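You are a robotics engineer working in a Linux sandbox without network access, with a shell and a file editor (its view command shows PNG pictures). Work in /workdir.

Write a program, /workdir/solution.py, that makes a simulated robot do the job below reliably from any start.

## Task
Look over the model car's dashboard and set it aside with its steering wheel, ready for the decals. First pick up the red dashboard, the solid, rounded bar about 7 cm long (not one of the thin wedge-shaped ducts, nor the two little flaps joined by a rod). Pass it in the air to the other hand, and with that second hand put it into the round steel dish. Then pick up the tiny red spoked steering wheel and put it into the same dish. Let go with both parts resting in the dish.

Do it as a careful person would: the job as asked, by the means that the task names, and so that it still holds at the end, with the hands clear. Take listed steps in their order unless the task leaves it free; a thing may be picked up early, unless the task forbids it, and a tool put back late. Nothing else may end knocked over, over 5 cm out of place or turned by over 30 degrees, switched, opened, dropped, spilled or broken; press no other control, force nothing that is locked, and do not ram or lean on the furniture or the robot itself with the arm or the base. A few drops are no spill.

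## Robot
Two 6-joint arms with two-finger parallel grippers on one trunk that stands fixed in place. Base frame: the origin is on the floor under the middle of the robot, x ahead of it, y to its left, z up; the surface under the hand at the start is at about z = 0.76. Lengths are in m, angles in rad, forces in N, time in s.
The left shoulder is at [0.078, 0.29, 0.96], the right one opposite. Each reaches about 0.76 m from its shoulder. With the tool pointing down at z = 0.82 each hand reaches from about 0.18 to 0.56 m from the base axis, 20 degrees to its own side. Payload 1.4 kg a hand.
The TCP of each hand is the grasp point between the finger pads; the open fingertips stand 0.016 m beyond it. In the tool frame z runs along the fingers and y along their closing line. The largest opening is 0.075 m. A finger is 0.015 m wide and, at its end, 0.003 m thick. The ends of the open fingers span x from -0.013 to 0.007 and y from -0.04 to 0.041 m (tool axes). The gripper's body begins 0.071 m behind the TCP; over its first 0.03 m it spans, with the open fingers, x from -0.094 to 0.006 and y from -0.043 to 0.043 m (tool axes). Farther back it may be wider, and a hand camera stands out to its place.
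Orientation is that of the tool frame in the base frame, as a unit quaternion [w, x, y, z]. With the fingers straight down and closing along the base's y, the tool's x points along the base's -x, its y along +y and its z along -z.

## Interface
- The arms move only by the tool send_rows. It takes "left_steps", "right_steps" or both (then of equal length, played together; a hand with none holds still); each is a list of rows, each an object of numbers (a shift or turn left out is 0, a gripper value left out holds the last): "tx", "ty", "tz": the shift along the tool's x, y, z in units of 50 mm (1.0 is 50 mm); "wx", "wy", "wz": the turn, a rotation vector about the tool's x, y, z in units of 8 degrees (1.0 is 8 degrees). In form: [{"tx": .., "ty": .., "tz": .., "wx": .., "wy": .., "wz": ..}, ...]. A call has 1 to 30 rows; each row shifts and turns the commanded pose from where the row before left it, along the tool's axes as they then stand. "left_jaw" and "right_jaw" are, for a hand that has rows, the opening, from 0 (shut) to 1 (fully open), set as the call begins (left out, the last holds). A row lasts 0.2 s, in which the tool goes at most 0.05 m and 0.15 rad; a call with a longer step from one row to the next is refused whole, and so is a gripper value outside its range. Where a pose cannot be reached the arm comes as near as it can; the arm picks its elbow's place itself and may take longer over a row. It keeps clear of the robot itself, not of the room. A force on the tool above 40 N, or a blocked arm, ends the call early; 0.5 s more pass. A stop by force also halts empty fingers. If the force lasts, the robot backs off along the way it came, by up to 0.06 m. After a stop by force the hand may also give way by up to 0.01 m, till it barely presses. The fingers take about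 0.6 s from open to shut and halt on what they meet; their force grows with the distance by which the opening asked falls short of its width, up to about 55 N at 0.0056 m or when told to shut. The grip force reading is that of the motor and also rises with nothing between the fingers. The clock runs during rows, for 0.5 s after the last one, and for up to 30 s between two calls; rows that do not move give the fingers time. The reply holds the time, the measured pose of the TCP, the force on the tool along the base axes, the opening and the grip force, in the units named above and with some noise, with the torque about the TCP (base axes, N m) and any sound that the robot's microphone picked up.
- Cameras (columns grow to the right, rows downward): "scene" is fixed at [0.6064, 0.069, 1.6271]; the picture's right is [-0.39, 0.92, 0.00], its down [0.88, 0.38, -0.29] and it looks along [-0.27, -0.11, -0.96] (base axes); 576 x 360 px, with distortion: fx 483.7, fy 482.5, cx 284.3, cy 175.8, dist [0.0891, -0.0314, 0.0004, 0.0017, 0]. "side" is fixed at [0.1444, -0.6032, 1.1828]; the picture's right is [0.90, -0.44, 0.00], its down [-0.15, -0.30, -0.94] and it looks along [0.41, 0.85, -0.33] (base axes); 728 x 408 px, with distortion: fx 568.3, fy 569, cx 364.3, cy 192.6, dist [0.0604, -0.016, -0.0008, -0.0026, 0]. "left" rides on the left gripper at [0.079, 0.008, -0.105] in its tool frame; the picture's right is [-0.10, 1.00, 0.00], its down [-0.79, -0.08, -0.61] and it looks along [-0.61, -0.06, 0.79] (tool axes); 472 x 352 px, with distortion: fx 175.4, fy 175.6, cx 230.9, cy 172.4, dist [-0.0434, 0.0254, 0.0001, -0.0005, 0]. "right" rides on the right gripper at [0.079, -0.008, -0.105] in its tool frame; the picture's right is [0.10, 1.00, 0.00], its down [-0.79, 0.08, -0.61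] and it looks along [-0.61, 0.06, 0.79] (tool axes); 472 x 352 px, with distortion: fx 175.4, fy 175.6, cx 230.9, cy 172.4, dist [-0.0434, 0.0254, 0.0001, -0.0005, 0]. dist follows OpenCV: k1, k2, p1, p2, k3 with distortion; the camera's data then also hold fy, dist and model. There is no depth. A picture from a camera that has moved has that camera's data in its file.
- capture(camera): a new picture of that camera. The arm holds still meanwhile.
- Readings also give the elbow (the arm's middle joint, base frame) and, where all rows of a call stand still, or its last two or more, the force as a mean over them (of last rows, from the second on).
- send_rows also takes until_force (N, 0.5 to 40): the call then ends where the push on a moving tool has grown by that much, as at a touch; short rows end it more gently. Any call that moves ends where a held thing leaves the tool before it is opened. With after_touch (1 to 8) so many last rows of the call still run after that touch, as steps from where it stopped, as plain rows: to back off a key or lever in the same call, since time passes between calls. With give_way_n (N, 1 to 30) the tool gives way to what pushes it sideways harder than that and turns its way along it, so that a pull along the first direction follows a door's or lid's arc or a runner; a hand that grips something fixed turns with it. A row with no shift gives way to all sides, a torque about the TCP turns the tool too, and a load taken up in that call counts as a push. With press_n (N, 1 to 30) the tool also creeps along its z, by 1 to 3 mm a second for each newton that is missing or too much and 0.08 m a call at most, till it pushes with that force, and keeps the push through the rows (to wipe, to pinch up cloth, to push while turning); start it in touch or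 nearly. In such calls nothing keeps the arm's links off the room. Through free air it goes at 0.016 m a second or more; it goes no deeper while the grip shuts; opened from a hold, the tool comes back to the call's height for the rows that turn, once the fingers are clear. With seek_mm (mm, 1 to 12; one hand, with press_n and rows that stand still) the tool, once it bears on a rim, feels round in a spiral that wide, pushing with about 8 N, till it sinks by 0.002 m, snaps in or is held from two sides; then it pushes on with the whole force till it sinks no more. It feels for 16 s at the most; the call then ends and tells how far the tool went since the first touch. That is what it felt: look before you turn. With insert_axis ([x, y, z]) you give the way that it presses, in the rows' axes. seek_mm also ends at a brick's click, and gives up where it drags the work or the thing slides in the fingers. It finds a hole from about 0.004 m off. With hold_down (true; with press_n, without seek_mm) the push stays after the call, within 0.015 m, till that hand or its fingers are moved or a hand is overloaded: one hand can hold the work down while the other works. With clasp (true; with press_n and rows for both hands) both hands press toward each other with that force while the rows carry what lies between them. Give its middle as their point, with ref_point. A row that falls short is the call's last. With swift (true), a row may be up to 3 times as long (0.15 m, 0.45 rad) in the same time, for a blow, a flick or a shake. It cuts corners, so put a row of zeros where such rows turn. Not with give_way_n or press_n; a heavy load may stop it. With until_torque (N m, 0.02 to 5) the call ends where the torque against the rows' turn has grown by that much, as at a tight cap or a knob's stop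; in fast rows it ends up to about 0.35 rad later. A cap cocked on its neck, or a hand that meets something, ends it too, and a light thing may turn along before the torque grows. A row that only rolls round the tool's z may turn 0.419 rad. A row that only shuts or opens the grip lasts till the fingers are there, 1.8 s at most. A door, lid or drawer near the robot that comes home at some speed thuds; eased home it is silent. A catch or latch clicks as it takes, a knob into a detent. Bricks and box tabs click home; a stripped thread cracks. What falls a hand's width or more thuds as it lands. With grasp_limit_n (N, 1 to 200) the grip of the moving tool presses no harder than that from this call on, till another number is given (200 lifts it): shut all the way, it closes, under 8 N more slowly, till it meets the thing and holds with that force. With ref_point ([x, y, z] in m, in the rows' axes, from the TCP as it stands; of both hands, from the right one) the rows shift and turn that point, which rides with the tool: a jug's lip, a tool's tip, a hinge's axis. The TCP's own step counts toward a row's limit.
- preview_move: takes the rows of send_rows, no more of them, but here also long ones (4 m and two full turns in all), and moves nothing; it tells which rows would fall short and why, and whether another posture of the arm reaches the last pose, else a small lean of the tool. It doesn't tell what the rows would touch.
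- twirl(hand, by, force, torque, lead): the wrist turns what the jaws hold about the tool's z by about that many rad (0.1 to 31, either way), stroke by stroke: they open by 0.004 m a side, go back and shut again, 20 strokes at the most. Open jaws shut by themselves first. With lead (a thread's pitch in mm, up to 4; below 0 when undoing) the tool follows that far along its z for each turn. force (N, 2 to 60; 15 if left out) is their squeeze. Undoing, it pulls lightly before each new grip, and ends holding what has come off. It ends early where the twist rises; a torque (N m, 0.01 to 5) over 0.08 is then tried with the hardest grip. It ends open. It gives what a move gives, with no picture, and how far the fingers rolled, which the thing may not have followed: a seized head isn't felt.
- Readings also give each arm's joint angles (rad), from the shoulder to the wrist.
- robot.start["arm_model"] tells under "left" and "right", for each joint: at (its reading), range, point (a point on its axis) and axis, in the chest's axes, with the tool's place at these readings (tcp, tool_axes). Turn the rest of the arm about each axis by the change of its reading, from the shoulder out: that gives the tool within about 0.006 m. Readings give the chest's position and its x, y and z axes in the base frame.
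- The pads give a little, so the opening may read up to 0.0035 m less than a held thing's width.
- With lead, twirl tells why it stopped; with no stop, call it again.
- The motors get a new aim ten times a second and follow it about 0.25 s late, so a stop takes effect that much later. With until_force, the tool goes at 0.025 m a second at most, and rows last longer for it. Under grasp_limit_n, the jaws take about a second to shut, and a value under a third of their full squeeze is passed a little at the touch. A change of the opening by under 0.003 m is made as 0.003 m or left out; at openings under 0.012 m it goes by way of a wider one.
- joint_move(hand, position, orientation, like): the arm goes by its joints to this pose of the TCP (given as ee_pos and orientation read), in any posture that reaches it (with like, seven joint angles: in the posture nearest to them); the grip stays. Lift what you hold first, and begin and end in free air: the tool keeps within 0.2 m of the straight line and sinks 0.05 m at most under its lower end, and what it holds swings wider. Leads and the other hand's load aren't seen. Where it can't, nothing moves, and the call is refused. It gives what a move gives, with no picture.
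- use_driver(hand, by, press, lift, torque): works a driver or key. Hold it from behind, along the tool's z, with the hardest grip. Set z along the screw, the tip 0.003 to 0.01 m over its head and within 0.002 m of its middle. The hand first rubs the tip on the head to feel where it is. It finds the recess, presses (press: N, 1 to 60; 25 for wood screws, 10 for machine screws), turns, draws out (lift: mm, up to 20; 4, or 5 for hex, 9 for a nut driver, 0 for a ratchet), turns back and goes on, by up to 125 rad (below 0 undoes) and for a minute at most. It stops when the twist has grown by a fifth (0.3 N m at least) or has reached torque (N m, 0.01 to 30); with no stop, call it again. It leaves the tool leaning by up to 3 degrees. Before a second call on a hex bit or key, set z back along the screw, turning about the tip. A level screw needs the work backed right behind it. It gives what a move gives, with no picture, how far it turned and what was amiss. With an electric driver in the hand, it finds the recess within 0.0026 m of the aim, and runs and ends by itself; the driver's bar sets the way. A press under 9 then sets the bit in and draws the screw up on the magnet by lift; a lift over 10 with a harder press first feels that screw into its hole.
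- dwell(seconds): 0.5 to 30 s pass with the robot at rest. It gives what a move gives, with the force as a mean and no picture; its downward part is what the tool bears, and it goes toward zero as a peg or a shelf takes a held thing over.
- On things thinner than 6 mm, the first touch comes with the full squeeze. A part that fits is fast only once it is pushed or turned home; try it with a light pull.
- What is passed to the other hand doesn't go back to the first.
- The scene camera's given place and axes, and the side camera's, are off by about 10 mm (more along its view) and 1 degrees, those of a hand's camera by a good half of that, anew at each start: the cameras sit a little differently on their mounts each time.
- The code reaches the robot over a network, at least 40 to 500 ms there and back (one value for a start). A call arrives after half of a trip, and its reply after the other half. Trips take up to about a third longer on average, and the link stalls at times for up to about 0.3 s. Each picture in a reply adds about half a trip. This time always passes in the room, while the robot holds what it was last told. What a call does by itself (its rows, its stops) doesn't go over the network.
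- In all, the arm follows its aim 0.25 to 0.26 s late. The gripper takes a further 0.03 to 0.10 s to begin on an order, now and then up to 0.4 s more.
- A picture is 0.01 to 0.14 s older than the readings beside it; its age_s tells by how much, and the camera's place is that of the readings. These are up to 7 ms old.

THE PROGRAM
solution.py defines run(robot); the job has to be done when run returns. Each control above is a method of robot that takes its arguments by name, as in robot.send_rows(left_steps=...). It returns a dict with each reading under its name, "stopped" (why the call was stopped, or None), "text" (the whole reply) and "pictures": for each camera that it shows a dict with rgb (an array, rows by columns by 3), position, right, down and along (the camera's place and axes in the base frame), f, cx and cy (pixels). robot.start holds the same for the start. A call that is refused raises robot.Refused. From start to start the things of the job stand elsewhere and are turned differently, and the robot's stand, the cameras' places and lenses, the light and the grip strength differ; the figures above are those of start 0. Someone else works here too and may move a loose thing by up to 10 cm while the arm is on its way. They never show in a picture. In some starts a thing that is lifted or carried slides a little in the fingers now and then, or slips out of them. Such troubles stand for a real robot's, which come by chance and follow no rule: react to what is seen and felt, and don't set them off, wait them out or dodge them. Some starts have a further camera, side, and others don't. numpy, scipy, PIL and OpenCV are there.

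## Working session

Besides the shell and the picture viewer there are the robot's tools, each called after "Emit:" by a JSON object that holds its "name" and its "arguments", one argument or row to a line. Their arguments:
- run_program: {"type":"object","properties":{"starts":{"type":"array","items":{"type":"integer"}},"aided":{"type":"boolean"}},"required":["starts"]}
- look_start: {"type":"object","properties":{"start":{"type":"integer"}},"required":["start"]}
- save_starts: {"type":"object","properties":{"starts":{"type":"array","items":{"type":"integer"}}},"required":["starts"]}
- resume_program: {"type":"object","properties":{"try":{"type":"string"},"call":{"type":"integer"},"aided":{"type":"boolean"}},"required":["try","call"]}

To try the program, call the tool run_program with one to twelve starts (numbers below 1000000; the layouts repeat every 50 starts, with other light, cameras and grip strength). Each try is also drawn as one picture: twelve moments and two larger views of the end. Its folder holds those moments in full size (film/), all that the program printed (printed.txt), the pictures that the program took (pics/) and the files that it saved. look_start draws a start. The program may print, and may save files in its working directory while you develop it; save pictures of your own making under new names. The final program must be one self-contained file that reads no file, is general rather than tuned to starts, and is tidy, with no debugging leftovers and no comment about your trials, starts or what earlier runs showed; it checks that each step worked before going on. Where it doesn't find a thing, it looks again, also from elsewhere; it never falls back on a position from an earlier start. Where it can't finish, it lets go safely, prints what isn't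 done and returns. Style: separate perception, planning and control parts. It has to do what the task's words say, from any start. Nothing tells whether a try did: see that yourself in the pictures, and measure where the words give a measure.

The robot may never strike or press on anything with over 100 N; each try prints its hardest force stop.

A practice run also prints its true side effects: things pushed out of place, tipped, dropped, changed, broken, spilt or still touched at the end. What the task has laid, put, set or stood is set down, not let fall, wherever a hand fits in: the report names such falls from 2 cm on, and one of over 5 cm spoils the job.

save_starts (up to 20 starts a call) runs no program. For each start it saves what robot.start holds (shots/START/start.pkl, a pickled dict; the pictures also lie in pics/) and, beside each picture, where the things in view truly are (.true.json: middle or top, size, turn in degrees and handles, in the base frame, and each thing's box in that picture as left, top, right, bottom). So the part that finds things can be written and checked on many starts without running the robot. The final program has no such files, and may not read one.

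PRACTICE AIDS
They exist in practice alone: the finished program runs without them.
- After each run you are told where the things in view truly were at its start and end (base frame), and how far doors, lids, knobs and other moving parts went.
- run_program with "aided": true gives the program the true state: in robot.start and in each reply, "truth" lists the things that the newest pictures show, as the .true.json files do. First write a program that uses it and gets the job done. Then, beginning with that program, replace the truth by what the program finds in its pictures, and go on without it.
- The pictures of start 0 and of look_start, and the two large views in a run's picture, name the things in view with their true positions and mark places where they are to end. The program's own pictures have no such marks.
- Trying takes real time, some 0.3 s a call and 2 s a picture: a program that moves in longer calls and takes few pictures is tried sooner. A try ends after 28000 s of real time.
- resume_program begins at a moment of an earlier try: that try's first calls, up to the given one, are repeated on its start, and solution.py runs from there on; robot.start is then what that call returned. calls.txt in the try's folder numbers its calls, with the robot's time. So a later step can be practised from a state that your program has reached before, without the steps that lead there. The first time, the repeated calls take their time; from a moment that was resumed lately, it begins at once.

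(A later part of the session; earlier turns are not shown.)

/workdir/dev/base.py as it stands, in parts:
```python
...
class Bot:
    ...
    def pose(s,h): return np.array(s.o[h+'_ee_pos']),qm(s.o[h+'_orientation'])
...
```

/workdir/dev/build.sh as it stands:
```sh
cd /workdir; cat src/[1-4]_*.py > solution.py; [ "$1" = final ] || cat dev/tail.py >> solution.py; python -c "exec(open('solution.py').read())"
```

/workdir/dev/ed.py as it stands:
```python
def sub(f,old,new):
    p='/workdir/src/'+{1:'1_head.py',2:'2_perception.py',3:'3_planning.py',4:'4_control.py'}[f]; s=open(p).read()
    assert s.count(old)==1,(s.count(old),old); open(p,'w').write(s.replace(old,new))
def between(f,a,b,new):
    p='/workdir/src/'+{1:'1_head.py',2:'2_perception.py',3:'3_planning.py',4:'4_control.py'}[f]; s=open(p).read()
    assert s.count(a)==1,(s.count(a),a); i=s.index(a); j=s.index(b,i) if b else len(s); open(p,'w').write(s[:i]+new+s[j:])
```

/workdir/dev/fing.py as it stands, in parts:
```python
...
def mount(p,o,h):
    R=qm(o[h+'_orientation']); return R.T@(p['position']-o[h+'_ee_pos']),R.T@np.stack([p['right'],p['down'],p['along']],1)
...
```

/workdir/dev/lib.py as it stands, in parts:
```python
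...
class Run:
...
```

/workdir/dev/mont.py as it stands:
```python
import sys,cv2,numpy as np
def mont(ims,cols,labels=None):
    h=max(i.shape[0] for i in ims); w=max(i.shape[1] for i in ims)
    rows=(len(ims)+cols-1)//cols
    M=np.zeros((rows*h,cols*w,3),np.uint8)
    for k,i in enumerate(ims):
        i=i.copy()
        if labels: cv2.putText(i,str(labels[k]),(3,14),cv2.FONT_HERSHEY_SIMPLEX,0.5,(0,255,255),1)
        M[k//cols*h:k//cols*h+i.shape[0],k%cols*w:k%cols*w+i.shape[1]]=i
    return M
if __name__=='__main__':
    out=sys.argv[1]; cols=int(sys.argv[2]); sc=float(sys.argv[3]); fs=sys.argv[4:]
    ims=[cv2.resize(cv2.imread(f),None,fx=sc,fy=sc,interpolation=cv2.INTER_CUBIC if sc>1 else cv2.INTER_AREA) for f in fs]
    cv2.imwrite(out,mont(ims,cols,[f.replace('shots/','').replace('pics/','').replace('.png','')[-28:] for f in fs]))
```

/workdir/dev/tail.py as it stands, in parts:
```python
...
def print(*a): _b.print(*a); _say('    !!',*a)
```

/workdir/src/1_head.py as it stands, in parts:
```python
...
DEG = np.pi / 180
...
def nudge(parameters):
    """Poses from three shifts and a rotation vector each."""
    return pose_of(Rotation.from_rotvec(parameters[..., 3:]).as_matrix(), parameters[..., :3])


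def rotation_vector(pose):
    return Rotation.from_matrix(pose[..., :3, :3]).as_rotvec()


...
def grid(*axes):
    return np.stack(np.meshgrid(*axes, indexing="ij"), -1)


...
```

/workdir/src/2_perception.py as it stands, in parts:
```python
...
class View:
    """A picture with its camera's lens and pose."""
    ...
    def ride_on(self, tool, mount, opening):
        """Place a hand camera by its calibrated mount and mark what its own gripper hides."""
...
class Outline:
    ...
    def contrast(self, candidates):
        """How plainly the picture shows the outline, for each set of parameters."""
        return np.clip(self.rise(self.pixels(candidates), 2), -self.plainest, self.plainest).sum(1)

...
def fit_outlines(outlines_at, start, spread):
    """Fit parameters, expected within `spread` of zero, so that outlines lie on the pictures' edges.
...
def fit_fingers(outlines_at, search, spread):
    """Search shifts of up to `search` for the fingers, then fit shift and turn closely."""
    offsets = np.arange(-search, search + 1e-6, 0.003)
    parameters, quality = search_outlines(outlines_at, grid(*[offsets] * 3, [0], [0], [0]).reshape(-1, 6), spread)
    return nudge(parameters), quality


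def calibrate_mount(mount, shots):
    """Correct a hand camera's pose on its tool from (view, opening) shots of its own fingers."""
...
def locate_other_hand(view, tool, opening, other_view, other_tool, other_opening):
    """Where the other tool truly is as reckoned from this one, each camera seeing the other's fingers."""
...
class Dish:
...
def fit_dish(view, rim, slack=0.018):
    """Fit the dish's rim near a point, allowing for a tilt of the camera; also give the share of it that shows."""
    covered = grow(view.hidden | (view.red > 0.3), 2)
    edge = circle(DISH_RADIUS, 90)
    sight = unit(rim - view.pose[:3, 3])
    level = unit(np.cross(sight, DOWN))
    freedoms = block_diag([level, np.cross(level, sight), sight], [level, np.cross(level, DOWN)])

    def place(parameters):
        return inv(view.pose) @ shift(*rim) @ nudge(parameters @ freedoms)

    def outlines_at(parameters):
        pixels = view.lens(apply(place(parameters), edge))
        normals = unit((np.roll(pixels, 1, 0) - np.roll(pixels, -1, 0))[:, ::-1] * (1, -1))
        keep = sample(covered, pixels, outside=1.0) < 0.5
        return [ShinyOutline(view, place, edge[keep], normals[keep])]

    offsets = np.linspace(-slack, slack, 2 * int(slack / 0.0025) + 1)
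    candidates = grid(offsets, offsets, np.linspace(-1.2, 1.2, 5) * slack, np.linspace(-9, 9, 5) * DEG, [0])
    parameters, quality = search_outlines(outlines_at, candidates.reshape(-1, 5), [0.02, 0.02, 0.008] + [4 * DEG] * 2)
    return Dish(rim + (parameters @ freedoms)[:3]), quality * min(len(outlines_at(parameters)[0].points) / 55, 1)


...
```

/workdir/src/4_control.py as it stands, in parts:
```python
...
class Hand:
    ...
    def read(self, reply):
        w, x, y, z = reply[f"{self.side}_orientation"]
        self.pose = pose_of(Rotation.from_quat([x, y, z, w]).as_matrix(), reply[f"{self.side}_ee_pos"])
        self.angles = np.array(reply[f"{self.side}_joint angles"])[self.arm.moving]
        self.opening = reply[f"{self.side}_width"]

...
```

```bash
cd /workdir && cat dev/h10.py dev/lib.py dev/tail.py; ls runs | tail -40
```

```text
# quality of right fits against that of fits that start too far off to be right
exec(open('/workdir/dev/lib.py').read())
import re
_ff=fit_fingers; Q=[]
def fit_fingers(*a,**k):
    r=_ff(*a,**k); Q.append(r); return r
rng=np.random.default_rng(0)
for r in sys.argv[1:]:
    n=0; idx=[]
    for l in open(f'{r}/trace.txt'):
        if l[0].isdigit(): n=int(l.split()[0])
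        elif 'locate_other_hand' in l: idx.append(n)
    R=Run(r); i=idx[0]; g,t=R.view(i-1),R.view(i); locate_other_hand(g,g.tool,g.opening,t,t.tool,t.opening); c,q=Q[-1]; o=[]
    for k in range(3):
        d=shift(*unit(rng.normal(size=3))*.07); t2=R.view(i); t2.pose=d@t2.pose
        locate_other_hand(g,g.tool,g.opening,t2,d@t.tool,t.opening); o.append(f'{Q[-1][1]:.2f}@{norm((d@t.tool@Q[-1][0]-t.tool@c)[:3,3])*1000:.0f}')
    print(r[5:],(c[:3,3]*1000).round(),np.degrees(rotation_vector(c)).round(),round(q,2),*o)
import sys,pickle,glob; sys.path.insert(0,'/workdir/dev')
from mont import mont
exec(''.join(open(f).read() for f in sorted(glob.glob('/workdir/src/[1-4]_*.py'))))
np.set_printoptions(suppress=True,linewidth=200,precision=4)
def tool(o,h):
    w,x,y,z=o[h+'_orientation']; return pose_of(Rotation.from_quat([x,y,z,w]).as_matrix(),o[h+'_ee_pos'])
class Run:
    "views[i] = (camera, View, tool pose, opening, truth, rgb) for call i"
    def __init__(s,f):
        s.L=L=pickle.load(open(f+'/log.pkl','rb')); o=L[0][2]; s.raw={}
        shots={c:[(View(o['pictures'][c]),o[c+'_width'])] for c in('left','right')}
        s.stated={c:inv(tool(o,c))@shots[c][0][0].pose for c in shots}
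        for i,(n,k,r) in enumerate(L):
            if 'left_width' in r: o=r
            if n=='capture':
                c=k['camera']; p=r['pictures'][c]; s.raw[i]=(c,p,o,r.get('truth'))
                if c in shots and len(shots[c])<2 and o[c+'_width']<0.03: shots[c].append((View(p),o[c+'_width']))
        import os
        if os.path.exists(f+'/mount2.pkl'): s.mount=pickle.load(open(f+'/mount2.pkl','rb'))
        else:
            s.mount={c:calibrate_mount(s.stated[c],shots[c])[0] for c in shots}
            pickle.dump(s.mount,open(f+'/mount2.pkl','wb'))
    def view(s,i):
        c,p,o,t=s.raw[i]; v=View(p); v.rgb=p['rgb']; v.cam=c; v.truth={x['name']:x for x in t or []}
        if c in s.mount:
            v.tool=v.pose@inv(s.stated[c]); v.opening=o[c+'_width']; v.ride_on(v.tool,s.mount[c],v.opening)
        return v
def chart_rgb(v,centre,z,radius,step):
    o=np.arange(-radius,radius,step); px=v.project(grid(centre[0]+o,centre[1]+o,[z])[:,:,0])
    return np.stack([sample(v.rgb[...,k].astype(np.float32),px) for k in(2,1,0)],-1).astype(np.uint8)
def heat(a,lo,hi): return cv2.applyColorMap((np.clip((a-lo)/(hi-lo),0,1)*255).astype(np.uint8),cv2.COLORMAP_TURBO)


import pickle as _pk, traceback as _tb, sys as _sys
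np.set_printoptions(suppress=True,linewidth=220,precision=4)
def _say(*a): print(*a,file=open('trace.txt','a'))
def _fmt(x):
    if isinstance(x,np.ndarray) and x.shape==(4,4):
        e=Rotation.from_matrix(x[:3,:3]).as_euler('ZYX',degrees=True); return f'[{(x[:3,3]*1000).round(1)} ypr{e.round(0)}]'
    if isinstance(x,np.ndarray): return f'arr{x.shape}' if x.size>6 else str(x)
    if isinstance(x,RedPart): return f'Part({(x.centre*1000).round(1)} {np.degrees(np.arctan2(*x.axis[::-1])):.0f} L{x.length*1000:.0f} mis{x.dashboard_misfit():.1f})'
    if isinstance(x,(list,tuple)): return '('+', '.join(map(_fmt,x))+')'
    if isinstance(x,(Grasp,Load,Dish,Contents)): return type(x).__name__+_fmt(list(vars(x).values()))
    if isinstance(x,float): return f'{x:.4f}'
    return str(x)[:40]
def _wrap(f):
    def g(*a,**k):
        r=f(*a,**k); _say('   ',f.__name__,_fmt(r)); return r
    g.__name__=f.__name__
    return g
for _n in 'find_dashboards find_wheels find_dishes calibrate_mount locate_other_hand measure_held_bar plan_dashboard_grasp plan_wheel_grasp plan_handover plan_release clutter_around survey_dish locate_dish relay_cost fit_fingers slide_in_fingers'.split():
    if _n in globals(): globals()[_n]=_wrap(globals()[_n])
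class _Log:
    def __init__(s,r): s.r=r; s.L=[('start',{},r.start)]; s.start=r.start; s.Refused=r.Refused
    def __getattr__(s,n):
        f=getattr(s.r,n)
        def g(**k):
            o=f(**k); s.L.append((n,k,o)); st='>'.join(x.name for x in _tb.extract_stack()[-7:-1] if x.name not in('send','_faulty','step_to','follow','advance','fetch_dashboard','fetch_wheel','hand_over','move','_run','run','<module>','main'))
            if n=='send_rows':
                h='left' if 'left_steps' in k else 'right'; w,x,y,z=o[h+'_orientation']
                _say(len(s.L)-1,o['time'],st[-45:],h[0],len(k[h+'_steps']),_fmt(pose_of(Rotation.from_quat([x,y,z,w]).as_matrix(),o[h+'_ee_pos'])),'F',o[h+'_contact_force'],'w',round(o[h+'_width']*1000,1),'g',o[h+'_grip_force'],o['stopped'] or '',o.get('sound',''))
            else: _say(len(s.L)-1,k['camera'],[(t['name'][-9:],[round(c*1000) for c in t['centre']],t.get('yaw'),t.get('tilt')) for t in o.get('truth',[]) if t['name'] in('red dashboard','red steering wheel','steel parts dish')])
            return o
        return g
_run=run
def run(robot):
    r=_Log(robot)
    try: _run(r)
    finally: _pk.dump(r.L,open('log.pkl','wb'))
import builtins as _b
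def _say(*a): _b.print(*a,file=open('trace.txt','a'))
def print(*a): _b.print(*a); _say('    !!',*a)
010_start13
010_start14
010_start15
011_start16
011_start17
011_start18
011_start19
011_start56
011_start65
012_start50
012_start51
012_start52
012_start53
012_start54
012_start55
012_start57
012_start58
013_start59
013_start60
013_start62
013_start63
014_start61
014_start62
014_start64
014_start66
014_start67
015_start104
015_start105
015_start107
015_start114
016_start104
016_start107
017_start101
017_start102
017_start109
017_start110
017_start112
017_start113
017_start115
017_start119
```

```bash
cd /workdir && cat > dev/h13.py <<'EOF'
# collect all hand-to-hand sightings
exec(open('/workdir/dev/lib.py').read())
D=[]
for r in sorted(glob.glob('/workdir/runs/01[0-9]_*')):
    n=0; idx=[]
    try:
        for l in open(f'{r}/trace.txt'):
            if l[0].isdigit(): n=int(l.split()[0])
            elif 'locate_other_hand' in l: idx.append(n)
        R=Run(r)
    except Exception as e: print(r,e); continue
    for i in idx:
        D.append((r[14:],i,[(R.raw[j][1],R.raw[j][2][R.raw[j][0]+'_width'],R.stated[R.raw[j][0]],R.mount[R.raw[j][0]]) for j in(i-1,i)]))
pickle.dump(D,open('/workdir/dev/sight.pkl','wb')); print(len(D))
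EOF
time python dev/h13.py
cat > dev/h14.py <<'EOF'
exec(open('/workdir/dev/lib.py').read())
import time
D=pickle.load(open('/workdir/dev/sight.pkl','rb'))
def views(d):
    o=[]
    for p,w,st,m in d[2]:
        v=View(p); v.rgb=p['rgb']; v.tool=v.pose@inv(st); v.opening=w; v.ride_on(v.tool,m,w); o.append(v)
    return o
mode=sys.argv[1]
if mode!='base': exec(open(f'/workdir/dev/alt_{mode}.py').read())
_ff=fit_fingers; Q=[]
def fit_fingers(*a,**k):
    r=_ff(*a,**k); Q.append(r); return r
t0=time.time()
for d in D:
    g,t=views(d); locate_other_hand(g,g.tool,g.opening,t,t.tool,t.opening)
print(mode,(time.time()-t0)/len(D),np.percentile([q[1] for q in Q],[0,2,5,10,25,50]).round(2))
pickle.dump([(d[0],d[1],*q) for d,q in zip(D,Q)],open(f'/workdir/dev/sight_{mode}.pkl','wb'))
EOF
cat > dev/alt_rot.py <<'EOF'
def search_outlines(outlines_at, candidates, spread):
    outlines = outlines_at(0 * candidates[0])
    def ranked(c): return c[np.argsort(-sum(o.contrast(c) for o in outlines))]
    seeds = ranked(candidates)[[0, 2, 5, 10, 20, 40, 80, 160]]
    if len(spread)==6 and spread[3]>2*DEG:
        rng=np.random.default_rng(0); new=[]
        for s in seeds:
            for scale in (1,0.6,0.3):
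                s=ranked(s+np.vstack([0*s,scale*rng.normal(size=(600,6))*([0.002]*3+[4*DEG]*3)]))[0]
            new.append(s)
        seeds=[*seeds,*new]
    fits = [fit_outlines(outlines_at, s, spread) for s in seeds]
    return max(fits, key=lambda fit: fit[1])
EOF
export OMP_NUM_THREADS=1 OPENBLAS_NUM_THREADS=1; (python dev/h14.py base & python dev/h14.py rot; wait)
```

```text
162
base 0.5458906359142728 [0.47 0.63 0.7  0.73 0.78 0.85]
rot 1.3164053198731975 [0.6  0.69 0.71 0.75 0.79 0.85]
real	0m14.619s
user	0m12.759s
sys	0m1.419s
```

```bash
cd /workdir && cat > dev/h15.py <<'EOF'
exec(open('/workdir/dev/lib.py').read())
A,B=[pickle.load(open(f'/workdir/dev/sight_{m}.pkl','rb')) for m in sys.argv[1:3]]
for a,b in zip(A,B):
    d=inv(a[2])@b[2]
    if norm(d[:3,3])>0.002 or norm(rotation_vector(d))>2*DEG or min(a[3],b[3])<.68:
        print(a[0],a[1],(a[2][:3,3]*1000).round(),np.degrees(rotation_vector(a[2])).round(),round(a[3],2),'->',(b[2][:3,3]*1000).round(),np.degrees(rotation_vector(b[2])).round(),round(b[3],2))
EOF
python dev/h15.py base rot
cat > dev/alt_grid.py <<'EOF'
def fit_fingers(outlines_at, search, spread):
    offsets = np.arange(-search, search + 1e-6, 0.003)
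    shifts = grid(*[offsets] * 3, [0], [0], [0]).reshape(-1, 6)
    turns = np.diag(spread)[3:]*1.4
    parameters, quality = max((search_outlines(outlines_at, shifts + t, spread) for t in (0, *turns, *-turns)), key=lambda fit: fit[1])
    return nudge(parameters), quality
EOF
cat > dev/alt_again.py <<'EOF'
def fit_fingers(outlines_at, search, spread):
    offsets = np.arange(-search, search + 1e-6, 0.003)
    fit = search_outlines(outlines_at, grid(*[offsets] * 3, [0], [0], [0]).reshape(-1, 6), spread)
    around = grid(*[np.linspace(-0.006, 0.006, 5)]*3, *[np.linspace(-1.6, 1.6, 5)*spread[3]] * 3).reshape(-1, 6)
    parameters, quality = max(fit, search_outlines(outlines_at, fit[0] + around, spread), key=lambda fit: fit[1])
    return nudge(parameters), quality
EOF
export OMP_NUM_THREADS=1 OPENBLAS_NUM_THREADS=1; (timeout 570 python dev/h14.py grid & python dev/h14.py again; wait)
```

```text
011_start16 62 [-2. -2. -7.] [ 2.  3. -3.] 0.87 -> [-3. -3. -5.] [-5.  6. -5.] 0.91
012_start51 65 [-14.  -3.  -9.] [ 6.  6. -1.] 0.78 -> [-12.   0.  -8.] [ 2.  6. -3.] 0.81
012_start51 77 [-12.  -2.  -6.] [-3.  8. -7.] 0.72 -> [-12.  -1.  -8.] [-0.  8. -6.] 0.82
012_start52 52 [-15. -15. -13.] [ 2. -5.  3.] 0.6 -> [-19. -18. -11.] [ 2. -1. -1.] 0.6
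014_start62 43 [-10.  -0.  11.] [ 1.  2. -1.] 0.75 -> [-9. -7.  8.] [-0.  4.  0.] 0.79
015_start104 118 [-7. 14.  2.] [ 7.  2. -1.] 0.62 -> [-2. 12. -0.] [ 6. -2. -5.] 0.69
015_start105 65 [ 11. -10.   4.] [3. 1. 2.] 0.67 -> [ 10. -12.   3.] [9. 3. 4.] 0.71
015_start105 76 [ 12. -11.   4.] [3. 1. 2.] 0.64 -> [ 12. -11.   4.] [3. 1. 2.] 0.65
015_start114 63 [-1. -3.  1.] [7. 5. 1.] 0.77 -> [ 4. -9. -4.] [ 1. -0. -3.] 0.78
017_start101 64 [ -1.  14. -17.] [ 5.  0. -3.] 0.47 -> [ -9.   3. -10.] [ 7.  2. -3.] 0.71
017_start101 129 [-16.  -0.  -9.] [ 5.  4. -4.] 0.83 -> [-12.   9. -12.] [11.  2. -4.] 0.84
017_start101 147 [-12.   3.  -6.] [-7.  9. -9.] 0.66 -> [-11.  -1.  -9.] [ 5.  6. -5.] 0.89
017_start102 43 [-21. -22.  -8.] [-3.  2. -2.] 0.61 -> [-21. -22.  -8.] [-3.  2. -2.] 0.61
again 1.167739317740923 [0.61 0.69 0.72 0.75 0.79 0.85]
grid 3.46629191622322 [0.63 0.71 0.73 0.76 0.8  0.85]
```

```bash
cd /workdir && python dev/h15.py base grid; echo; python dev/h15.py again grid; cat dev/h9.py
```

```text
010_start10 63 [ 1. 12. -6.] [-1.  7.  4.] 0.76 -> [-1.  8. -4.] [-7.  6. -1.] 0.77
010_start14 75 [12. 11.  6.] [-4.  5. -2.] 0.77 -> [12. 11.  7.] [-9.  7. -5.] 0.77
011_start16 48 [-6. -6. -6.] [-3.  6. -3.] 0.93 -> [-5. -4. -7.] [ 1.  5. -1.] 0.97
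011_start16 62 [-2. -2. -7.] [ 2.  3. -3.] 0.87 -> [-3. -3. -5.] [-5.  6. -5.] 0.91
011_start65 46 [ 3.  3. -2.] [ 0. -2.  2.] 0.8 -> [-0.  1.  0.] [-4.  4. -1.] 0.8
011_start65 60 [ 0.  4. -1.] [-4.  3. -3.] 0.8 -> [ 0.  4. -1.] [-3.  3. -1.] 0.82
012_start51 65 [-14.  -3.  -9.] [ 6.  6. -1.] 0.78 -> [-12.   0.  -8.] [ 2.  6. -3.] 0.8
012_start51 77 [-12.  -2.  -6.] [-3.  8. -7.] 0.72 -> [-13.   0.  -8.] [-6. 10. -7.] 0.74
012_start51 82 [-10.  -1.  -8.] [ 4.  5. -6.] 0.79 -> [-13.  -0. -10.] [-3. 10. -6.] 0.84
012_start52 52 [-15. -15. -13.] [ 2. -5.  3.] 0.6 -> [-14. -15. -14.] [ 3. -6.  3.] 0.63
013_start63 82 [  2.   2. -15.] [-0. -1. -4.] 0.81 -> [ 11.  21. -23.] [12. -5. -0.] 0.86
014_start62 43 [-10.  -0.  11.] [ 1.  2. -1.] 0.75 -> [-9. -7.  9.] [0. 4. 0.] 0.83
014_start64 46 [ 7. 11.  7.] [-4.  1. -3.] 0.77 -> [ 3.  2. 10.] [-5.  3. -3.] 0.78
014_start66 65 [-6. -2. -5.] [ 2.  6. -1.] 0.89 -> [-6. -1. -4.] [-2.  7. -4.] 0.91
015_start104 118 [-7. 14.  2.] [ 7.  2. -1.] 0.62 -> [-2. 12.  0.] [ 6. -2. -5.] 0.69
015_start104 122 [-7. 12.  2.] [ 6.  2. -3.] 0.69 -> [-3.  9. -0.] [ 3. -6. -6.] 0.71
015_start105 65 [ 11. -10.   4.] [3. 1. 2.] 0.67 -> [ 11. -12.   2.] [ 5.  2. -1.] 0.79
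015_start105 76 [ 12. -11.   4.] [3. 1. 2.] 0.64 -> [ 12. -13.   2.] [ 5.  2. -1.] 0.75
015_start107 100 [ 2. -4. -9.] [ 1.  7. -5.] 0.75 -> [  1.  -5. -10.] [ 5.  9. -2.] 0.76
017_start101 64 [ -1.  14. -17.] [ 5.  0. -3.] 0.47 -> [ -9.   3. -10.] [ 7.  2. -3.] 0.71
017_start101 147 [-12.   3.  -6.] [-7.  9. -9.] 0.66 -> [-11.  -1.  -9.] [ 5.  6. -5.] 0.91
017_start102 43 [-21. -22.  -8.] [-3.  2. -2.] 0.61 -> [ -5. -11. -23.] [ 5. -7.  4.] 0.75
017_start109 47 [ 3. -6.  7.] [-3.  4. -2.] 0.77 -> [ 4. -4.  6.] [-1.  2. -2.] 0.79
017_start110 48 [ 1.  6. -5.] [0. 4. 2.] 0.87 -> [ 1.  8. -5.] [1. 3. 2.] 0.91
017_start115 50 [-1.  0. -0.] [ 0. -1.  1.] 0.8 -> [-3. -2.  2.] [-4.  4. -2.] 0.84

010_start10 63 [ 1. 12. -6.] [-1.  7.  4.] 0.76 -> [-1.  8. -4.] [-7.  6. -1.] 0.77
010_start14 75 [12. 11.  6.] [-4.  5. -2.] 0.77 -> [12. 11.  7.] [-9.  7. -5.] 0.77
011_start16 48 [-6. -6. -6.] [-3.  6. -3.] 0.93 -> [-5. -4. -7.] [ 1.  5. -1.] 0.97
011_start65 46 [ 3.  3. -2.] [ 0. -2.  2.] 0.8 -> [-0.  1.  0.] [-4.  4. -1.] 0.8
011_start65 60 [ 0.  4. -1.] [-4.  3. -3.] 0.81 -> [ 0.  4. -1.] [-3.  3. -1.] 0.82
012_start51 61 [-13.   1.  -8.] [ 7.  3. -2.] 0.76 -> [-11.   3. -10.] [ 8.  1. -1.] 0.76
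012_start51 65 [-14.  -2.  -9.] [ 6.  6. -1.] 0.79 -> [-12.   0.  -8.] [ 2.  6. -3.] 0.8
012_start51 77 [-12.  -2.  -6.] [-3.  8. -7.] 0.72 -> [-13.   0.  -8.] [-6. 10. -7.] 0.74
012_start51 82 [-10.  -1.  -8.] [ 4.  5. -6.] 0.79 -> [-13.  -0. -10.] [-3. 10. -6.] 0.84
012_start52 52 [-14. -15. -14.] [ 3. -6.  3.] 0.61 -> [-14. -15. -14.] [ 3. -6.  3.] 0.63
013_start59 106 [-0. -1.  4.] [-8.  2. -6.] 0.84 -> [ 0. -1.  2.] [-3.  0. -3.] 0.85
013_start63 82 [  2.   2. -15.] [-0. -1. -4.] 0.84 -> [ 11.  21. -23.] [12. -5. -0.] 0.86
014_start64 46 [ 7. 11.  7.] [-4.  1. -3.] 0.77 -> [ 3.  2. 10.] [-5.  3. -3.] 0.78
015_start104 122 [-7. 12.  2.] [ 6.  2. -3.] 0.69 -> [-3.  9. -0.] [ 3. -6. -6.] 0.71
015_start105 65 [  9. -12.   5.] [12.  3.  5.] 0.72 -> [ 11. -12.   2.] [ 5.  2. -1.] 0.79
015_start105 76 [ 11. -13.   2.] [ 5. -4.  2.] 0.75 -> [ 12. -13.   2.] [ 5.  2. -1.] 0.75
015_start107 100 [ 2. -4. -9.] [ 1.  7. -5.] 0.75 -> [  1.  -5. -10.] [ 5.  9. -2.] 0.76
017_start101 129 [-11.  12. -13.] [13.  2. -3.] 0.85 -> [-16.  -0.  -9.] [ 5.  4. -4.] 0.84
017_start101 147 [-11.   3.  -8.] [ 5.  6. -8.] 0.77 -> [-11.  -1.  -9.] [ 5.  6. -5.] 0.91
017_start102 43 [-14. -18. -12.] [ 1. -3.  1.] 0.63 -> [ -5. -11. -23.] [ 5. -7.  4.] 0.75
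017_start109 47 [ 3. -6.  7.] [-3.  4. -2.] 0.77 -> [ 4. -4.  6.] [-1.  2. -2.] 0.79
017_start110 48 [ 1.  6. -5.] [0. 4. 2.] 0.87 -> [ 1.  8. -5.] [1. 3. 2.] 0.91
017_start115 50 [-0.  0. -0.] [ 0. -1.  1.] 0.8 -> [-3. -2.  2.] [-4.  4. -2.] 0.84
exec(open('/workdir/dev/lib.py').read())
ims=[];lab=[]; _f=fit_fingers; fit_fingers=lambda *a,**k:(_f(*a,**k)[0],1)
for a in sys.argv[1:]:
    r,i=a.split(':'); i=int(i); R=Run('/workdir/runs/'+r); g,t=R.view(i-1),R.view(i)
    seen=locate_other_hand(g,g.tool,g.opening,t,t.tool,t.opening)
    for v,place,op in((g,inv(g.pose)@seen,t.opening),(t,inv(t.pose)@t.tool@inv(seen)@g.tool,g.opening)):
        o=finger_outline(v,lambda p:place,None,op); e,f=o.edges(None,2); px=o.pixels(None); ok=f&(np.abs(((px-e)*o.normals).sum(1))<.8); K=2
        im=cv2.resize((255*(v.rgb[...,::-1]/255.)**0.7).astype(np.uint8),None,fx=K,fy=K,interpolation=cv2.INTER_CUBIC)
        for p,k in zip(px,ok): cv2.circle(im,tuple(((p+.5)*K).astype(int).tolist()),1,(0,255,0) if k else (255,0,255),-1)
        ims.append(im[30*K:230*K,0:210*K] if v is g else im[30*K:230*K,130*K:340*K]); lab.append(f'{a} {ok.sum()}/{len(ok)}')
cv2.imwrite('/workdir/dev/m.png',mont(ims,4,lab))
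```

```bash
cd /workdir && cat > dev/alt_all.py <<'EOF'
ALL=[]
def fit_fingers(outlines_at, search, spread):
    offsets = np.arange(-search, search + 1e-6, 0.003)
    shifts = grid(*[offsets] * 3, [0], [0], [0]).reshape(-1, 6)
    turns = np.diag(spread)[3:]*1.2
    fits=[]
    for k,t in enumerate((0, *turns, *-turns)):
        c=shifts+t
        contrast = sum(outline.contrast(c) for outline in outlines_at(0 * c[0]))
        fits += [(*fit_outlines(outlines_at, c[i], spread),k,j) for j,i in enumerate(np.argsort(-contrast)[[0, 2, 5, 10, 20, 40]])]
    ALL.append(fits); pickle.dump(ALL,open(f'/workdir/dev/allfits{sys.argv[2]}.pkl','wb'))
    p,q=max(fits,key=lambda f:f[1])[:2]
    return nudge(p), q
D=D[:81] if sys.argv[2]=='0' else D[81:]
EOF
export OMP_NUM_THREADS=1 OPENBLAS_NUM_THREADS=1; (python dev/h14.py all 0 & python dev/h14.py all 1; wait)
cat > dev/h16.py <<'EOF'
exec(open('/workdir/dev/lib.py').read())
A=pickle.load(open('/workdir/dev/allfits0.pkl','rb'))+pickle.load(open('/workdir/dev/allfits1.pkl','rb'))
B=pickle.load(open('/workdir/dev/sight_base.pkl','rb'))
sp=np.array([.015]*3+[5*DEG]*3)
groups=[]
for i,b in enumerate(B):
    if i and B[i-1][0]==b[0] and b[1]-B[i-1][1]<35: groups[-1].append(i)
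    else: groups.append([i])
def ev(name,sel,pen,show=False):
    P=[max([f for f in F if sel(f)],key=lambda f:f[1]-pen*((f[0]/sp)**2).sum()) for F in A]
    e=[]
    for g in groups:
        for a,b in zip(g,g[1:]): e.append(norm((P[a][0]-P[b][0])[:3])*1000)
        if show and max(e[-len(g)+1:])>6: print('   ',B[g[0]][0],*[f'{(P[i][0][:3]*1000).round()}{P[i][1]:.2f}' for i in g])
    print(name,pen,np.percentile(e,[50,75,90,95,98,100]).round(1),np.mean(e).round(2),'q',np.percentile([p[1] for p in P],[0,2,10]).round(2))
for pen in (0,.005,.01,.02,.04):
    ev('base',lambda f:f[2]==0,pen); ev('all ',lambda f:True,pen); ev('top2',lambda f:f[3] in(0,3),pen)
ev('all',lambda f:True,.01,True)
EOF
python dev/h16.py
```

```text
all 3.1298207618572094 [0.69 0.7  0.71 0.75 0.79 0.83]
all 3.148072416399732 [0.62 0.73 0.75 0.8  0.83 0.87]
base 0 [ 2.6  3.9  5.3  5.8  7.  12.5] 2.91 q [0.47 0.63 0.73]
all  0 [ 2.5  3.8  5.   5.7 10.1 22.5] 3.07 q [0.62 0.7  0.76]
top2 0 [ 2.5  3.9  5.1  5.7  8.7 22.5] 3.04 q [0.61 0.7  0.75]
base 0.005 [ 2.4  3.5  5.   5.7  6.5 12.5] 2.82 q [0.47 0.63 0.73]
all  0.005 [ 2.3  3.6  4.8  5.5  7.3 15.3] 2.82 q [0.62 0.7  0.76]
top2 0.005 [2.4 3.6 4.7 5.5 6.  9.3] 2.73 q [0.61 0.7  0.75]
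base 0.01 [ 2.4  3.4  4.9  5.5  6.5 12.5] 2.78 q [0.47 0.63 0.73]
all  0.01 [ 2.3  3.6  4.8  5.5  7.3 15.3] 2.82 q [0.62 0.7  0.76]
top2 0.01 [2.4 3.5 4.7 5.5 6.  9.3] 2.73 q [0.61 0.7  0.75]
base 0.02 [ 2.4  3.4  4.7  5.5  6.3 12.5] 2.78 q [0.47 0.63 0.73]
all  0.02 [ 2.3  3.6  4.5  5.4  7.1 15.3] 2.76 q [0.62 0.7  0.75]
top2 0.02 [2.2 3.5 4.6 5.5 5.5 9.3] 2.67 q [0.61 0.7  0.74]
base 0.04 [2.3 3.4 4.6 5.4 5.7 6.3] 2.61 q [0.47 0.63 0.72]
all  0.04 [ 2.3  3.6  4.5  5.5  7.7 15.3] 2.73 q [0.59 0.7  0.75]
top2 0.04 [2.3 3.4 4.5 5.5 5.7 7.8] 2.62 q [0.61 0.7  0.74]
    011_start19 [  9.  11. -12.]0.89 [ 12.   6. -11.]0.96 [ 14.   1. -13.]0.94 [ 14.   1. -12.]0.95
    014_start64 [ 3.  2. 10.]0.79 [ 9. 10.  9.]0.83 [10.  9.  9.]0.93
    017_start101 [-10.   3. -10.]0.71
    017_start102 [ -6. -12. -23.]0.71 [-15. -21. -15.]0.79 [-12. -15. -18.]0.77 [-10. -14. -15.]0.79 [-10. -15. -15.]0.79
all 0.01 [ 2.3  3.6  4.8  5.5  7.3 15.3] 2.82 q [0.62 0.7  0.76]
```

```bash
cd /workdir && cp -r src dev/src_before_seeds && python - <<'EOF'
exec(open('/workdir/dev/ed.py').read())
sub(2,'''def search_outlines(outlines_at, candidates, spread):
    """Fit outlines from a few of the most promising sets of parameters, and give the best fit."""
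    contrast = sum(outline.contrast(candidates) for outline in outlines_at(0 * candidates[0]))
    fits = [fit_outlines(outlines_at, candidates[i], spread) for i in np.argsort(-contrast)[[0, 2, 5, 10, 20, 40]]]
    return max(fits, key=lambda fit: fit[1])
''','''def search_outlines(outlines_at, candidates, spread, ranks):
    """Fit outlines from a few sets of parameters, chosen by their rank in contrast."""
    contrast = sum(outline.contrast(candidates) for outline in outlines_at(0 * candidates[0]))
    return [fit_outlines(outlines_at, candidates[i], spread) for i in np.argsort(-contrast)[ranks]]
''')
sub(2,'''    """Search shifts of up to `search` for the fingers, then fit shift and turn closely."""
    offsets = np.arange(-search, search + 1e-6, 0.003)
    parameters, quality = search_outlines(outlines_at, grid(*[offsets] * 3, [0], [0], [0]).reshape(-1, 6), spread)
''','''    """Search shifts of up to `search` and a few turns for the fingers; a far-fetched fit must be plainly better."""
    offsets = np.arange(-search, search + 1e-6, 0.003)
    shifts, turns = grid(*[offsets] * 3, [0], [0], [0]).reshape(-1, 6), 1.2 * np.diag(spread)[3:]
    fits = [fit for turned in (0, *turns, *-turns)
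            for fit in search_outlines(outlines_at, shifts + turned, spread, ranks=[0, 10])]
    parameters, quality = max(fits, key=lambda fit: fit[1] - 0.02 * np.sum((fit[0] / spread) ** 2))
''')
sub(2,'''    parameters, quality = search_outlines(outlines_at, candidates.reshape(-1, 5), [0.02, 0.02, 0.008] + [4 * DEG] * 2)
''','''    fits = search_outlines(outlines_at, candidates.reshape(-1, 5), [0.02, 0.02, 0.008] + [4 * DEG] * 2,
                           ranks=[0, 2, 5, 10, 20, 40])
    parameters, quality = max(fits, key=lambda fit: fit[1])
''')
EOF
cat > dev/h17.py <<'EOF'
exec(open('/workdir/dev/lib.py').read())
E=[]
for r in sorted(glob.glob('/workdir/runs/01[0-9]_*')):
    R=Run(r); o=R.L[0][2]
    for c in('left','right'):
        shots=[(View(o['pictures'][c]),o[c+'_width'])]
        i=min(i for i in R.raw if R.raw[i][0]==c); shots.append((View(R.raw[i][1]),R.raw[i][2][c+'_width']))
        m,q=calibrate_mount(R.stated[c],shots); d=inv(R.mount[c])@m
        E.append((norm(d[:3,3])*1000,np.degrees(norm(rotation_vector(d))),q))
        if E[-1][0]>1: print(r,c,E[-1])
print(np.percentile(E,[0,50,90,100],axis=0))
EOF
export OMP_NUM_THREADS=1 OPENBLAS_NUM_THREADS=1; cp dev/sight_base.pkl dev/sight_old.pkl; (python dev/h17.py & python dev/h14.py base; wait); awk 'length>120' src/*.py
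```

```text
[[0.     0.     0.8137]
 [0.0629 0.0327 0.9104]
 [0.1475 0.0618 0.9462]
 [0.2423 0.0949 0.9714]]
base 1.8463679861139368 [0.61 0.7  0.72 0.74 0.79 0.85]
```

```bash
cd /workdir && sh dev/build.sh && grep -c "ranks" solution.py
```

```text
4
```

Emit:
{"name": "run_program", "arguments": {
  "starts": [101,102,100,103,106,108],
  "aided": false
}}

```text
start 101: the program ran to its end; ended at 380 s after 187 calls; force stops 0; side effects: none; picture: runs/018_start101/film.png
truly, at the start (base frame, m): red dashboard middle [0.505, 0.044, 0.765], turned -57.0 degrees; steel parts dish middle [0.593, -0.028, 0.768], turned 94.0 degrees; red steering wheel middle [0.536, -0.117, 0.762], turned -136.0 degrees; red cabin tub middle [0.606, 0.102, 0.771], turned -70.0 degrees; steel tweezers middle [0.556, -0.25, 0.764], turned -90.0 degrees; tweezers leaf middle [0.551, -0.25, 0.763], turned to -0.0 degrees (shut 0.0, open 4.0)
truly, at the end (base frame, m): red dashboard middle [0.577, -0.032, 0.773], turned -58.0 degrees; steel parts dish middle [0.583, -0.03, 0.768], turned 99.0 degrees; red steering wheel middle [0.566, -0.035, 0.766], turned -122.0 degrees; tweezers leaf middle [0.551, -0.25, 0.763], turned to -0.0 degrees (shut 0.0, open 4.0); steel tweezers middle [0.556, -0.25, 0.764], turned -90.0 degrees; open kit box middle [0.485, -0.715, 0.784], turned 180.0 degrees; red body shell middle [0.445, -0.761, 0.782], turned -92.0 degrees; clear window piece middle [0.538, -0.689, 0.767], turned -170.0 degrees; rear silver model wheel middle [0.513, -0.737, 0.767], turned -90.0 degrees; rear model tyre middle [0.513, -0.737, 0.767], turned -90.0 degrees
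truly, parts that move: tweezers leaf turns from 0 (shut) to 4 (open) degrees: -0 at the start, -0 to -0 on the way, -0 at the end
Setback: the part is not where it was seen.
Both parts lie in the dish.

start 102: the program ran to its end; ended at 389 s after 204 calls; force stops 0; side effects: none; picture: runs/018_start102/film.png
truly, at the start (base frame, m): red dashboard middle [0.552, -0.003, 0.765], turned -57.0 degrees; steel parts dish middle [0.625, -0.131, 0.768], turned -137.0 degrees; red steering wheel middle [0.573, -0.226, 0.762], turned -145.0 degrees; tweezers leaf middle [0.601, -0.3, 0.763], turned to -0.0 degrees (shut 0.0, open 4.0); steel tweezers middle [0.606, -0.3, 0.764], turned -90.0 degrees
truly, at the end (base frame, m): red dashboard middle [0.63, -0.131, 0.772], turned -98.0 degrees; steel parts dish middle [0.63, -0.13, 0.768], turned -132.0 degrees; red steering wheel middle [0.609, -0.129, 0.766], turned 167.0 degrees; grey sanding stick middle [0.615, 0.4, 0.762], turned -86.0 degrees; tweezers leaf middle [0.601, -0.3, 0.763], turned to -0.0 degrees (shut 0.0, open 4.0); steel tweezers middle [0.606, -0.3, 0.764], turned -90.0 degrees
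truly, parts that move: tweezers leaf turns from 0 (shut) to 4 (open) degrees: -0 at the start, -0 to -0 on the way, -0 at the end
Both parts lie in the dish.

start 100: the program ran to its end; ended at 322 s after 166 calls; force stops 0; side effects: none; picture: runs/018_start100/film.png
truly, at the start (base frame, m): red dashboard middle [0.486, 0.079, 0.765], turned 161.0 degrees; steel parts dish middle [0.586, -0.059, 0.768], turned 66.0 degrees; red steering wheel middle [0.491, -0.034, 0.762], turned -2.0 degrees; tweezers leaf middle [0.551, -0.25, 0.763], turned to -0.0 degrees (shut 0.0, open 4.0); steel tweezers middle [0.556, -0.25, 0.764], turned -90.0 degrees; red cabin tub middle [0.606, 0.102, 0.771], turned -70.0 degrees
truly, at the end (base frame, m): red dashboard middle [0.585, -0.061, 0.771], turned 106.0 degrees; steel parts dish middle [0.585, -0.061, 0.768], turned 70.0 degrees; red steering wheel middle [0.567, -0.062, 0.766], turned 80.0 degrees; grey sanding stick middle [0.565, 0.45, 0.762], turned -86.0 degrees; tweezers leaf middle [0.551, -0.25, 0.763], turned to -0.0 degrees (shut 0.0, open 4.0); steel tweezers middle [0.556, -0.25, 0.764], turned -90.0 degrees; open kit box middle [0.485, -0.715, 0.784], turned 180.0 degrees; red body shell middle [0.445, -0.761, 0.782], turned -92.0 degrees
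truly, parts that move: tweezers leaf turns from 0 (shut) to 4 (open) degrees: -0 at the start, -0 to -0 on the way, -0 at the end
Both parts lie in the dish.

start 103: the program ran to its end; ended at 370 s after 155 calls; force stops 0; side effects: none; picture: runs/018_start103/film.png
truly, at the start (base frame, m): red dashboard middle [0.429, 0.166, 0.765], turned -149.0 degrees; steel parts dish middle [0.579, -0.03, 0.768], turned 105.0 degrees; red steering wheel middle [0.505, -0.228, 0.762], turned -55.0 degrees; grey sanding stick middle [0.565, 0.45, 0.762], turned -86.0 degrees; steel tweezers middle [0.556, -0.25, 0.764], turned -90.0 degrees; tweezers leaf middle [0.551, -0.25, 0.763], turned to -0.0 degrees (shut 0.0, open 4.0); red cabin tub middle [0.606, 0.102, 0.771], turned -70.0 degrees; turntable button middle [0.311, 0.84, 0.776], slid to -0.0 (shut 0.0, open 0.002)
truly, at the end (base frame, m): red dashboard middle [0.577, -0.031, 0.773], turned 122.0 degrees; steel parts dish middle [0.577, -0.032, 0.768], turned 107.0 degrees; red steering wheel middle [0.56, -0.04, 0.766], turned 153.0 degrees; grey sanding stick middle [0.565, 0.45, 0.762], turned -86.0 degrees; tweezers leaf middle [0.551, -0.25, 0.763], turned to -0.0 degrees (shut 0.0, open 4.0); steel tweezers middle [0.556, -0.25, 0.764], turned -90.0 degrees; open kit box middle [0.485, -0.715, 0.784], turned 180.0 degrees; red body shell middle [0.445, -0.761, 0.782], turned -92.0 degrees; clear window piece middle [0.538, -0.689, 0.767], turned -170.0 degrees; rear silver model wheel middle [0.513, -0.737, 0.767], turned -90.0 degrees
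truly, parts that move: tweezers leaf turns from 0 (shut) to 4 (open) degrees: -0 at the start, -0 to -0 on the way, -0 at the end; turntable button slides from 0 (shut) to 2 (open) mm: -0 at the start, -0 to -0 on the way, -0 at the end
Both parts lie in the dish.

start 106: the program ran to its end; ended at 272 s after 144 calls; force stops 0; side effects: none; picture: runs/018_start106/film.png
truly, at the start (base frame, m): red dashboard middle [0.467, 0.21, 0.765], turned -88.0 degrees; steel parts dish middle [0.532, -0.067, 0.768], turned -99.0 degrees; red steering wheel middle [0.378, -0.144, 0.762], turned 145.0 degrees; tweezers leaf middle [0.501, -0.2, 0.763], turned to -0.0 degrees (shut 0.0, open 4.0); steel tweezers middle [0.506, -0.2, 0.764], turned -90.0 degrees; red cabin tub middle [0.556, 0.152, 0.771], turned -70.0 degrees; red car seat middle [0.675, 0.301, 0.771], turned -150.0 degrees; small clear bag middle [0.68, 0.088, 0.763]; grey sanding stick middle [0.515, 0.5, 0.762], turned -86.0 degrees; left-hand red intake duct middle [0.697, 0.265, 0.765], turned -52.0 degrees; red headlamp cover pair middle [0.708, 0.075, 0.761], turned -99.0 degrees; grey brake disc middle [0.718, 0.074, 0.762], turned -110.0 degrees
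truly, at the end (base frame, m): red dashboard middle [0.536, -0.061, 0.771], turned -53.0 degrees; steel parts dish middle [0.529, -0.067, 0.768], turned -100.0 degrees; red steering wheel middle [0.519, -0.078, 0.766], turned -155.0 degrees; grey sanding stick middle [0.515, 0.5, 0.762], turned -86.0 degrees; open kit box middle [0.435, -0.665, 0.784], turned 180.0 degrees; red body shell middle [0.395, -0.711, 0.782], turned -92.0 degrees; clear window piece middle [0.488, -0.639, 0.767], turned -170.0 degrees; tweezers leaf middle [0.501, -0.2, 0.763], turned to -0.0 degrees (shut 0.0, open 4.0); rear silver model wheel middle [0.463, -0.687, 0.767], turned -90.0 degrees; rear model tyre middle [0.463, -0.687, 0.767], turned -90.0 degrees; steel tweezers middle [0.506, -0.2, 0.764], turned -90.0 degrees; front silver model wheel middle [0.505, -0.67, 0.765], turned -90.0 degrees; rear silver model wheel middle [0.501, -0.71, 0.767], turned -90.0 degrees; rear model tyre middle [0.501, -0.71, 0.767], turned -90.0 degrees; kit box lid middle [0.645, -0.382, 0.78], turned 0.0 degrees; front silver model wheel middle [0.485, -0.745, 0.765], turned -90.0 degrees
truly, parts that move: tweezers leaf turns from 0 (shut) to 4 (open) degrees: -0 at the start, -0 to -0 on the way, -0 at the end
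Both parts lie in the dish.

start 108: the program ran to its end; ended at 342 s after 163 calls; force stops 0; side effects: none; picture: runs/018_start108/film.png
truly, at the start (base frame, m): red dashboard middle [0.431, 0.148, 0.765], turned 44.0 degrees; steel parts dish middle [0.59, -0.088, 0.768], turned 118.0 degrees; red steering wheel middle [0.492, -0.059, 0.762], turned -35.0 degrees; steel tweezers middle [0.556, -0.25, 0.764], turned -90.0 degrees; tweezers leaf middle [0.552, -0.25, 0.763], turned to -0.0 degrees (shut 0.0, open 4.0); grey sanding stick middle [0.565, 0.45, 0.762], turned -86.0 degrees; red cabin tub middle [0.606, 0.103, 0.771], turned -70.0 degrees; turntable button middle [0.311, 0.84, 0.776], slid to -0.0 (shut 0.0, open 0.002)
truly, at the end (base frame, m): red dashboard middle [0.593, -0.084, 0.77], turned -47.0 degrees; steel parts dish middle [0.587, -0.091, 0.768], turned 118.0 degrees; red steering wheel middle [0.577, -0.101, 0.766], turned -11.0 degrees; grey sanding stick middle [0.565, 0.45, 0.762], turned -86.0 degrees; tweezers leaf middle [0.552, -0.25, 0.763], turned to -0.0 degrees (shut 0.0, open 4.0); steel tweezers middle [0.556, -0.25, 0.764], turned -90.0 degrees; open kit box middle [0.485, -0.715, 0.784], turned -180.0 degrees; red body shell middle [0.445, -0.76, 0.782], turned -92.0 degrees; clear window piece middle [0.538, -0.689, 0.767], turned -170.0 degrees
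truly, parts that move: tweezers leaf turns from 0 (shut) to 4 (open) degrees: -0 at the start, -0 to -0 on the way, -0 at the end; turntable button slides from 0 (shut) to 2 (open) mm: -0 at the start, -0 to -0 on the way, -0 at the end
Both parts lie in the dish.
```

```bash
cd /workdir && grep -n -B8 -A8 '!! Setback' runs/018_start101/trace.txt | cut -c1-230; python dev/health.py runs/018* 2>&1 | tail -20
```

```text
21-    plan_release ([[593.9 -72.  781.9] ypr[ 44.   8. 140.]], 6.2879)
22-    relay_cost 12.5738
23-    plan_dashboard_grasp Grasp([[526.7   9.7 777. ] ypr[126.  25. 180.]], 0.0360, Load([[ 8.   0.  10.9] ypr[ 0. 25.  0.]], (0.0670, 0.0140, 0.0080)), 2.7587, [0.5281 0.0078 0.76  ], 0.0050)
24-11 32.5 pick_up>travel l 30 [[497.9  51.6 848.4] ypr[132.  23. 180.]] F [-3.8, 2.3, 0.5] w 25.3 g 0.1  
25-12 35.1 pick_up>travel l 10 [[526.7  10.4 836.9] ypr[ 126.   25. -180.]] F [-6.6, 4.1, 0.5] w 25.3 g 0.0  
26-13 36.4 pick_up>set_opening l 1 [[525.7   9.8 836.4] ypr[ 126.   25. -180.]] F [-6.5, 3.3, -0.8] w 75.0 g 0.1  
27-14 left []
28-    find_dashboards ()
29:    !! Setback: the part is not where it was seen.
30-15 43.5 park>travel l 30 [[274.7 377.4 939.9] ypr[175.   2. 180.]] F [-0.8, 0.4, -1.4] w 75.0 g 0.1  
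31-16 46.2 park>travel l 10 [[249.2 420.  950.6] ypr[180.   0. 180.]] F [-0.7, -1.3, -1.6] w 75.0 g 0.0  
32-17 scene []
33-    find_dashboards (Part([555.5  72.7] -64 L66 mis0.6))
34-    plan_dashboard_grasp Grasp([[556.9  70.4 778.5] ypr[114.  25. 176.]], 0.0367, Load([[ 8.   0.  10.9] ypr[ 0. 25.  0.]], (0.0670, 0.0147, 0.0080)), 2.9016, [0.5588 0.0687 0.76  ], 0.0050)
35-    plan_release ([[596.2 -43.3 782.8] ypr[ -54.    8. -145.]], 6.3096)
36-    relay_cost 9.2112
37-    plan_dashboard_grasp Grasp([[553.8  66.8 783.5] ypr[112.  -9. 156.]], 0.0367, Load([[ 2.9  0.  13.9] ypr[  0. -10.   0.]], (0.0670, 0.0147, 0.0080)), 15.1906, [0.5588 0.0687 0.76  ], 0.0050)
018_start100 cal [0.92 0.88] ho [0.76 0.81 0.85] ++ drop nan@nan nan@nan grips l12.9 r5.8 r15.6 F10 M0.2 
018_start101 cal [0.97 0.92] ho [0.72 0.81 0.77 0.83 0.82] ++ drop nan@nan nan@nan grips l12.5 r9.1 r16.5 F8 M0.2 
018_start102 cal [0.94 0.94] ho [0.62 0.83 0.77 0.73] ++ drop nan@nan nan@nan grips l12.8 r8.6 r3.4 F9 M0.2 
018_start103 cal [0.88 0.89] ho [0.84 0.87 0.97] ++ drop nan@nan nan@nan grips l13.2 r5.7 r16.5 F10 M0.1 
018_start106 cal [0.91 0.9 ] ho [0.87 0.9  0.9 ] ++ drop nan@nan nan@nan grips l12.8 r9.0 r16.6 F8 M0.2 
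018_start108 cal [0.88 0.89] ho [0.91 0.92 0.9 ] ++ drop nan@nan nan@nan grips l12.9 r8.8 r16.3 F8 M0.2 
```

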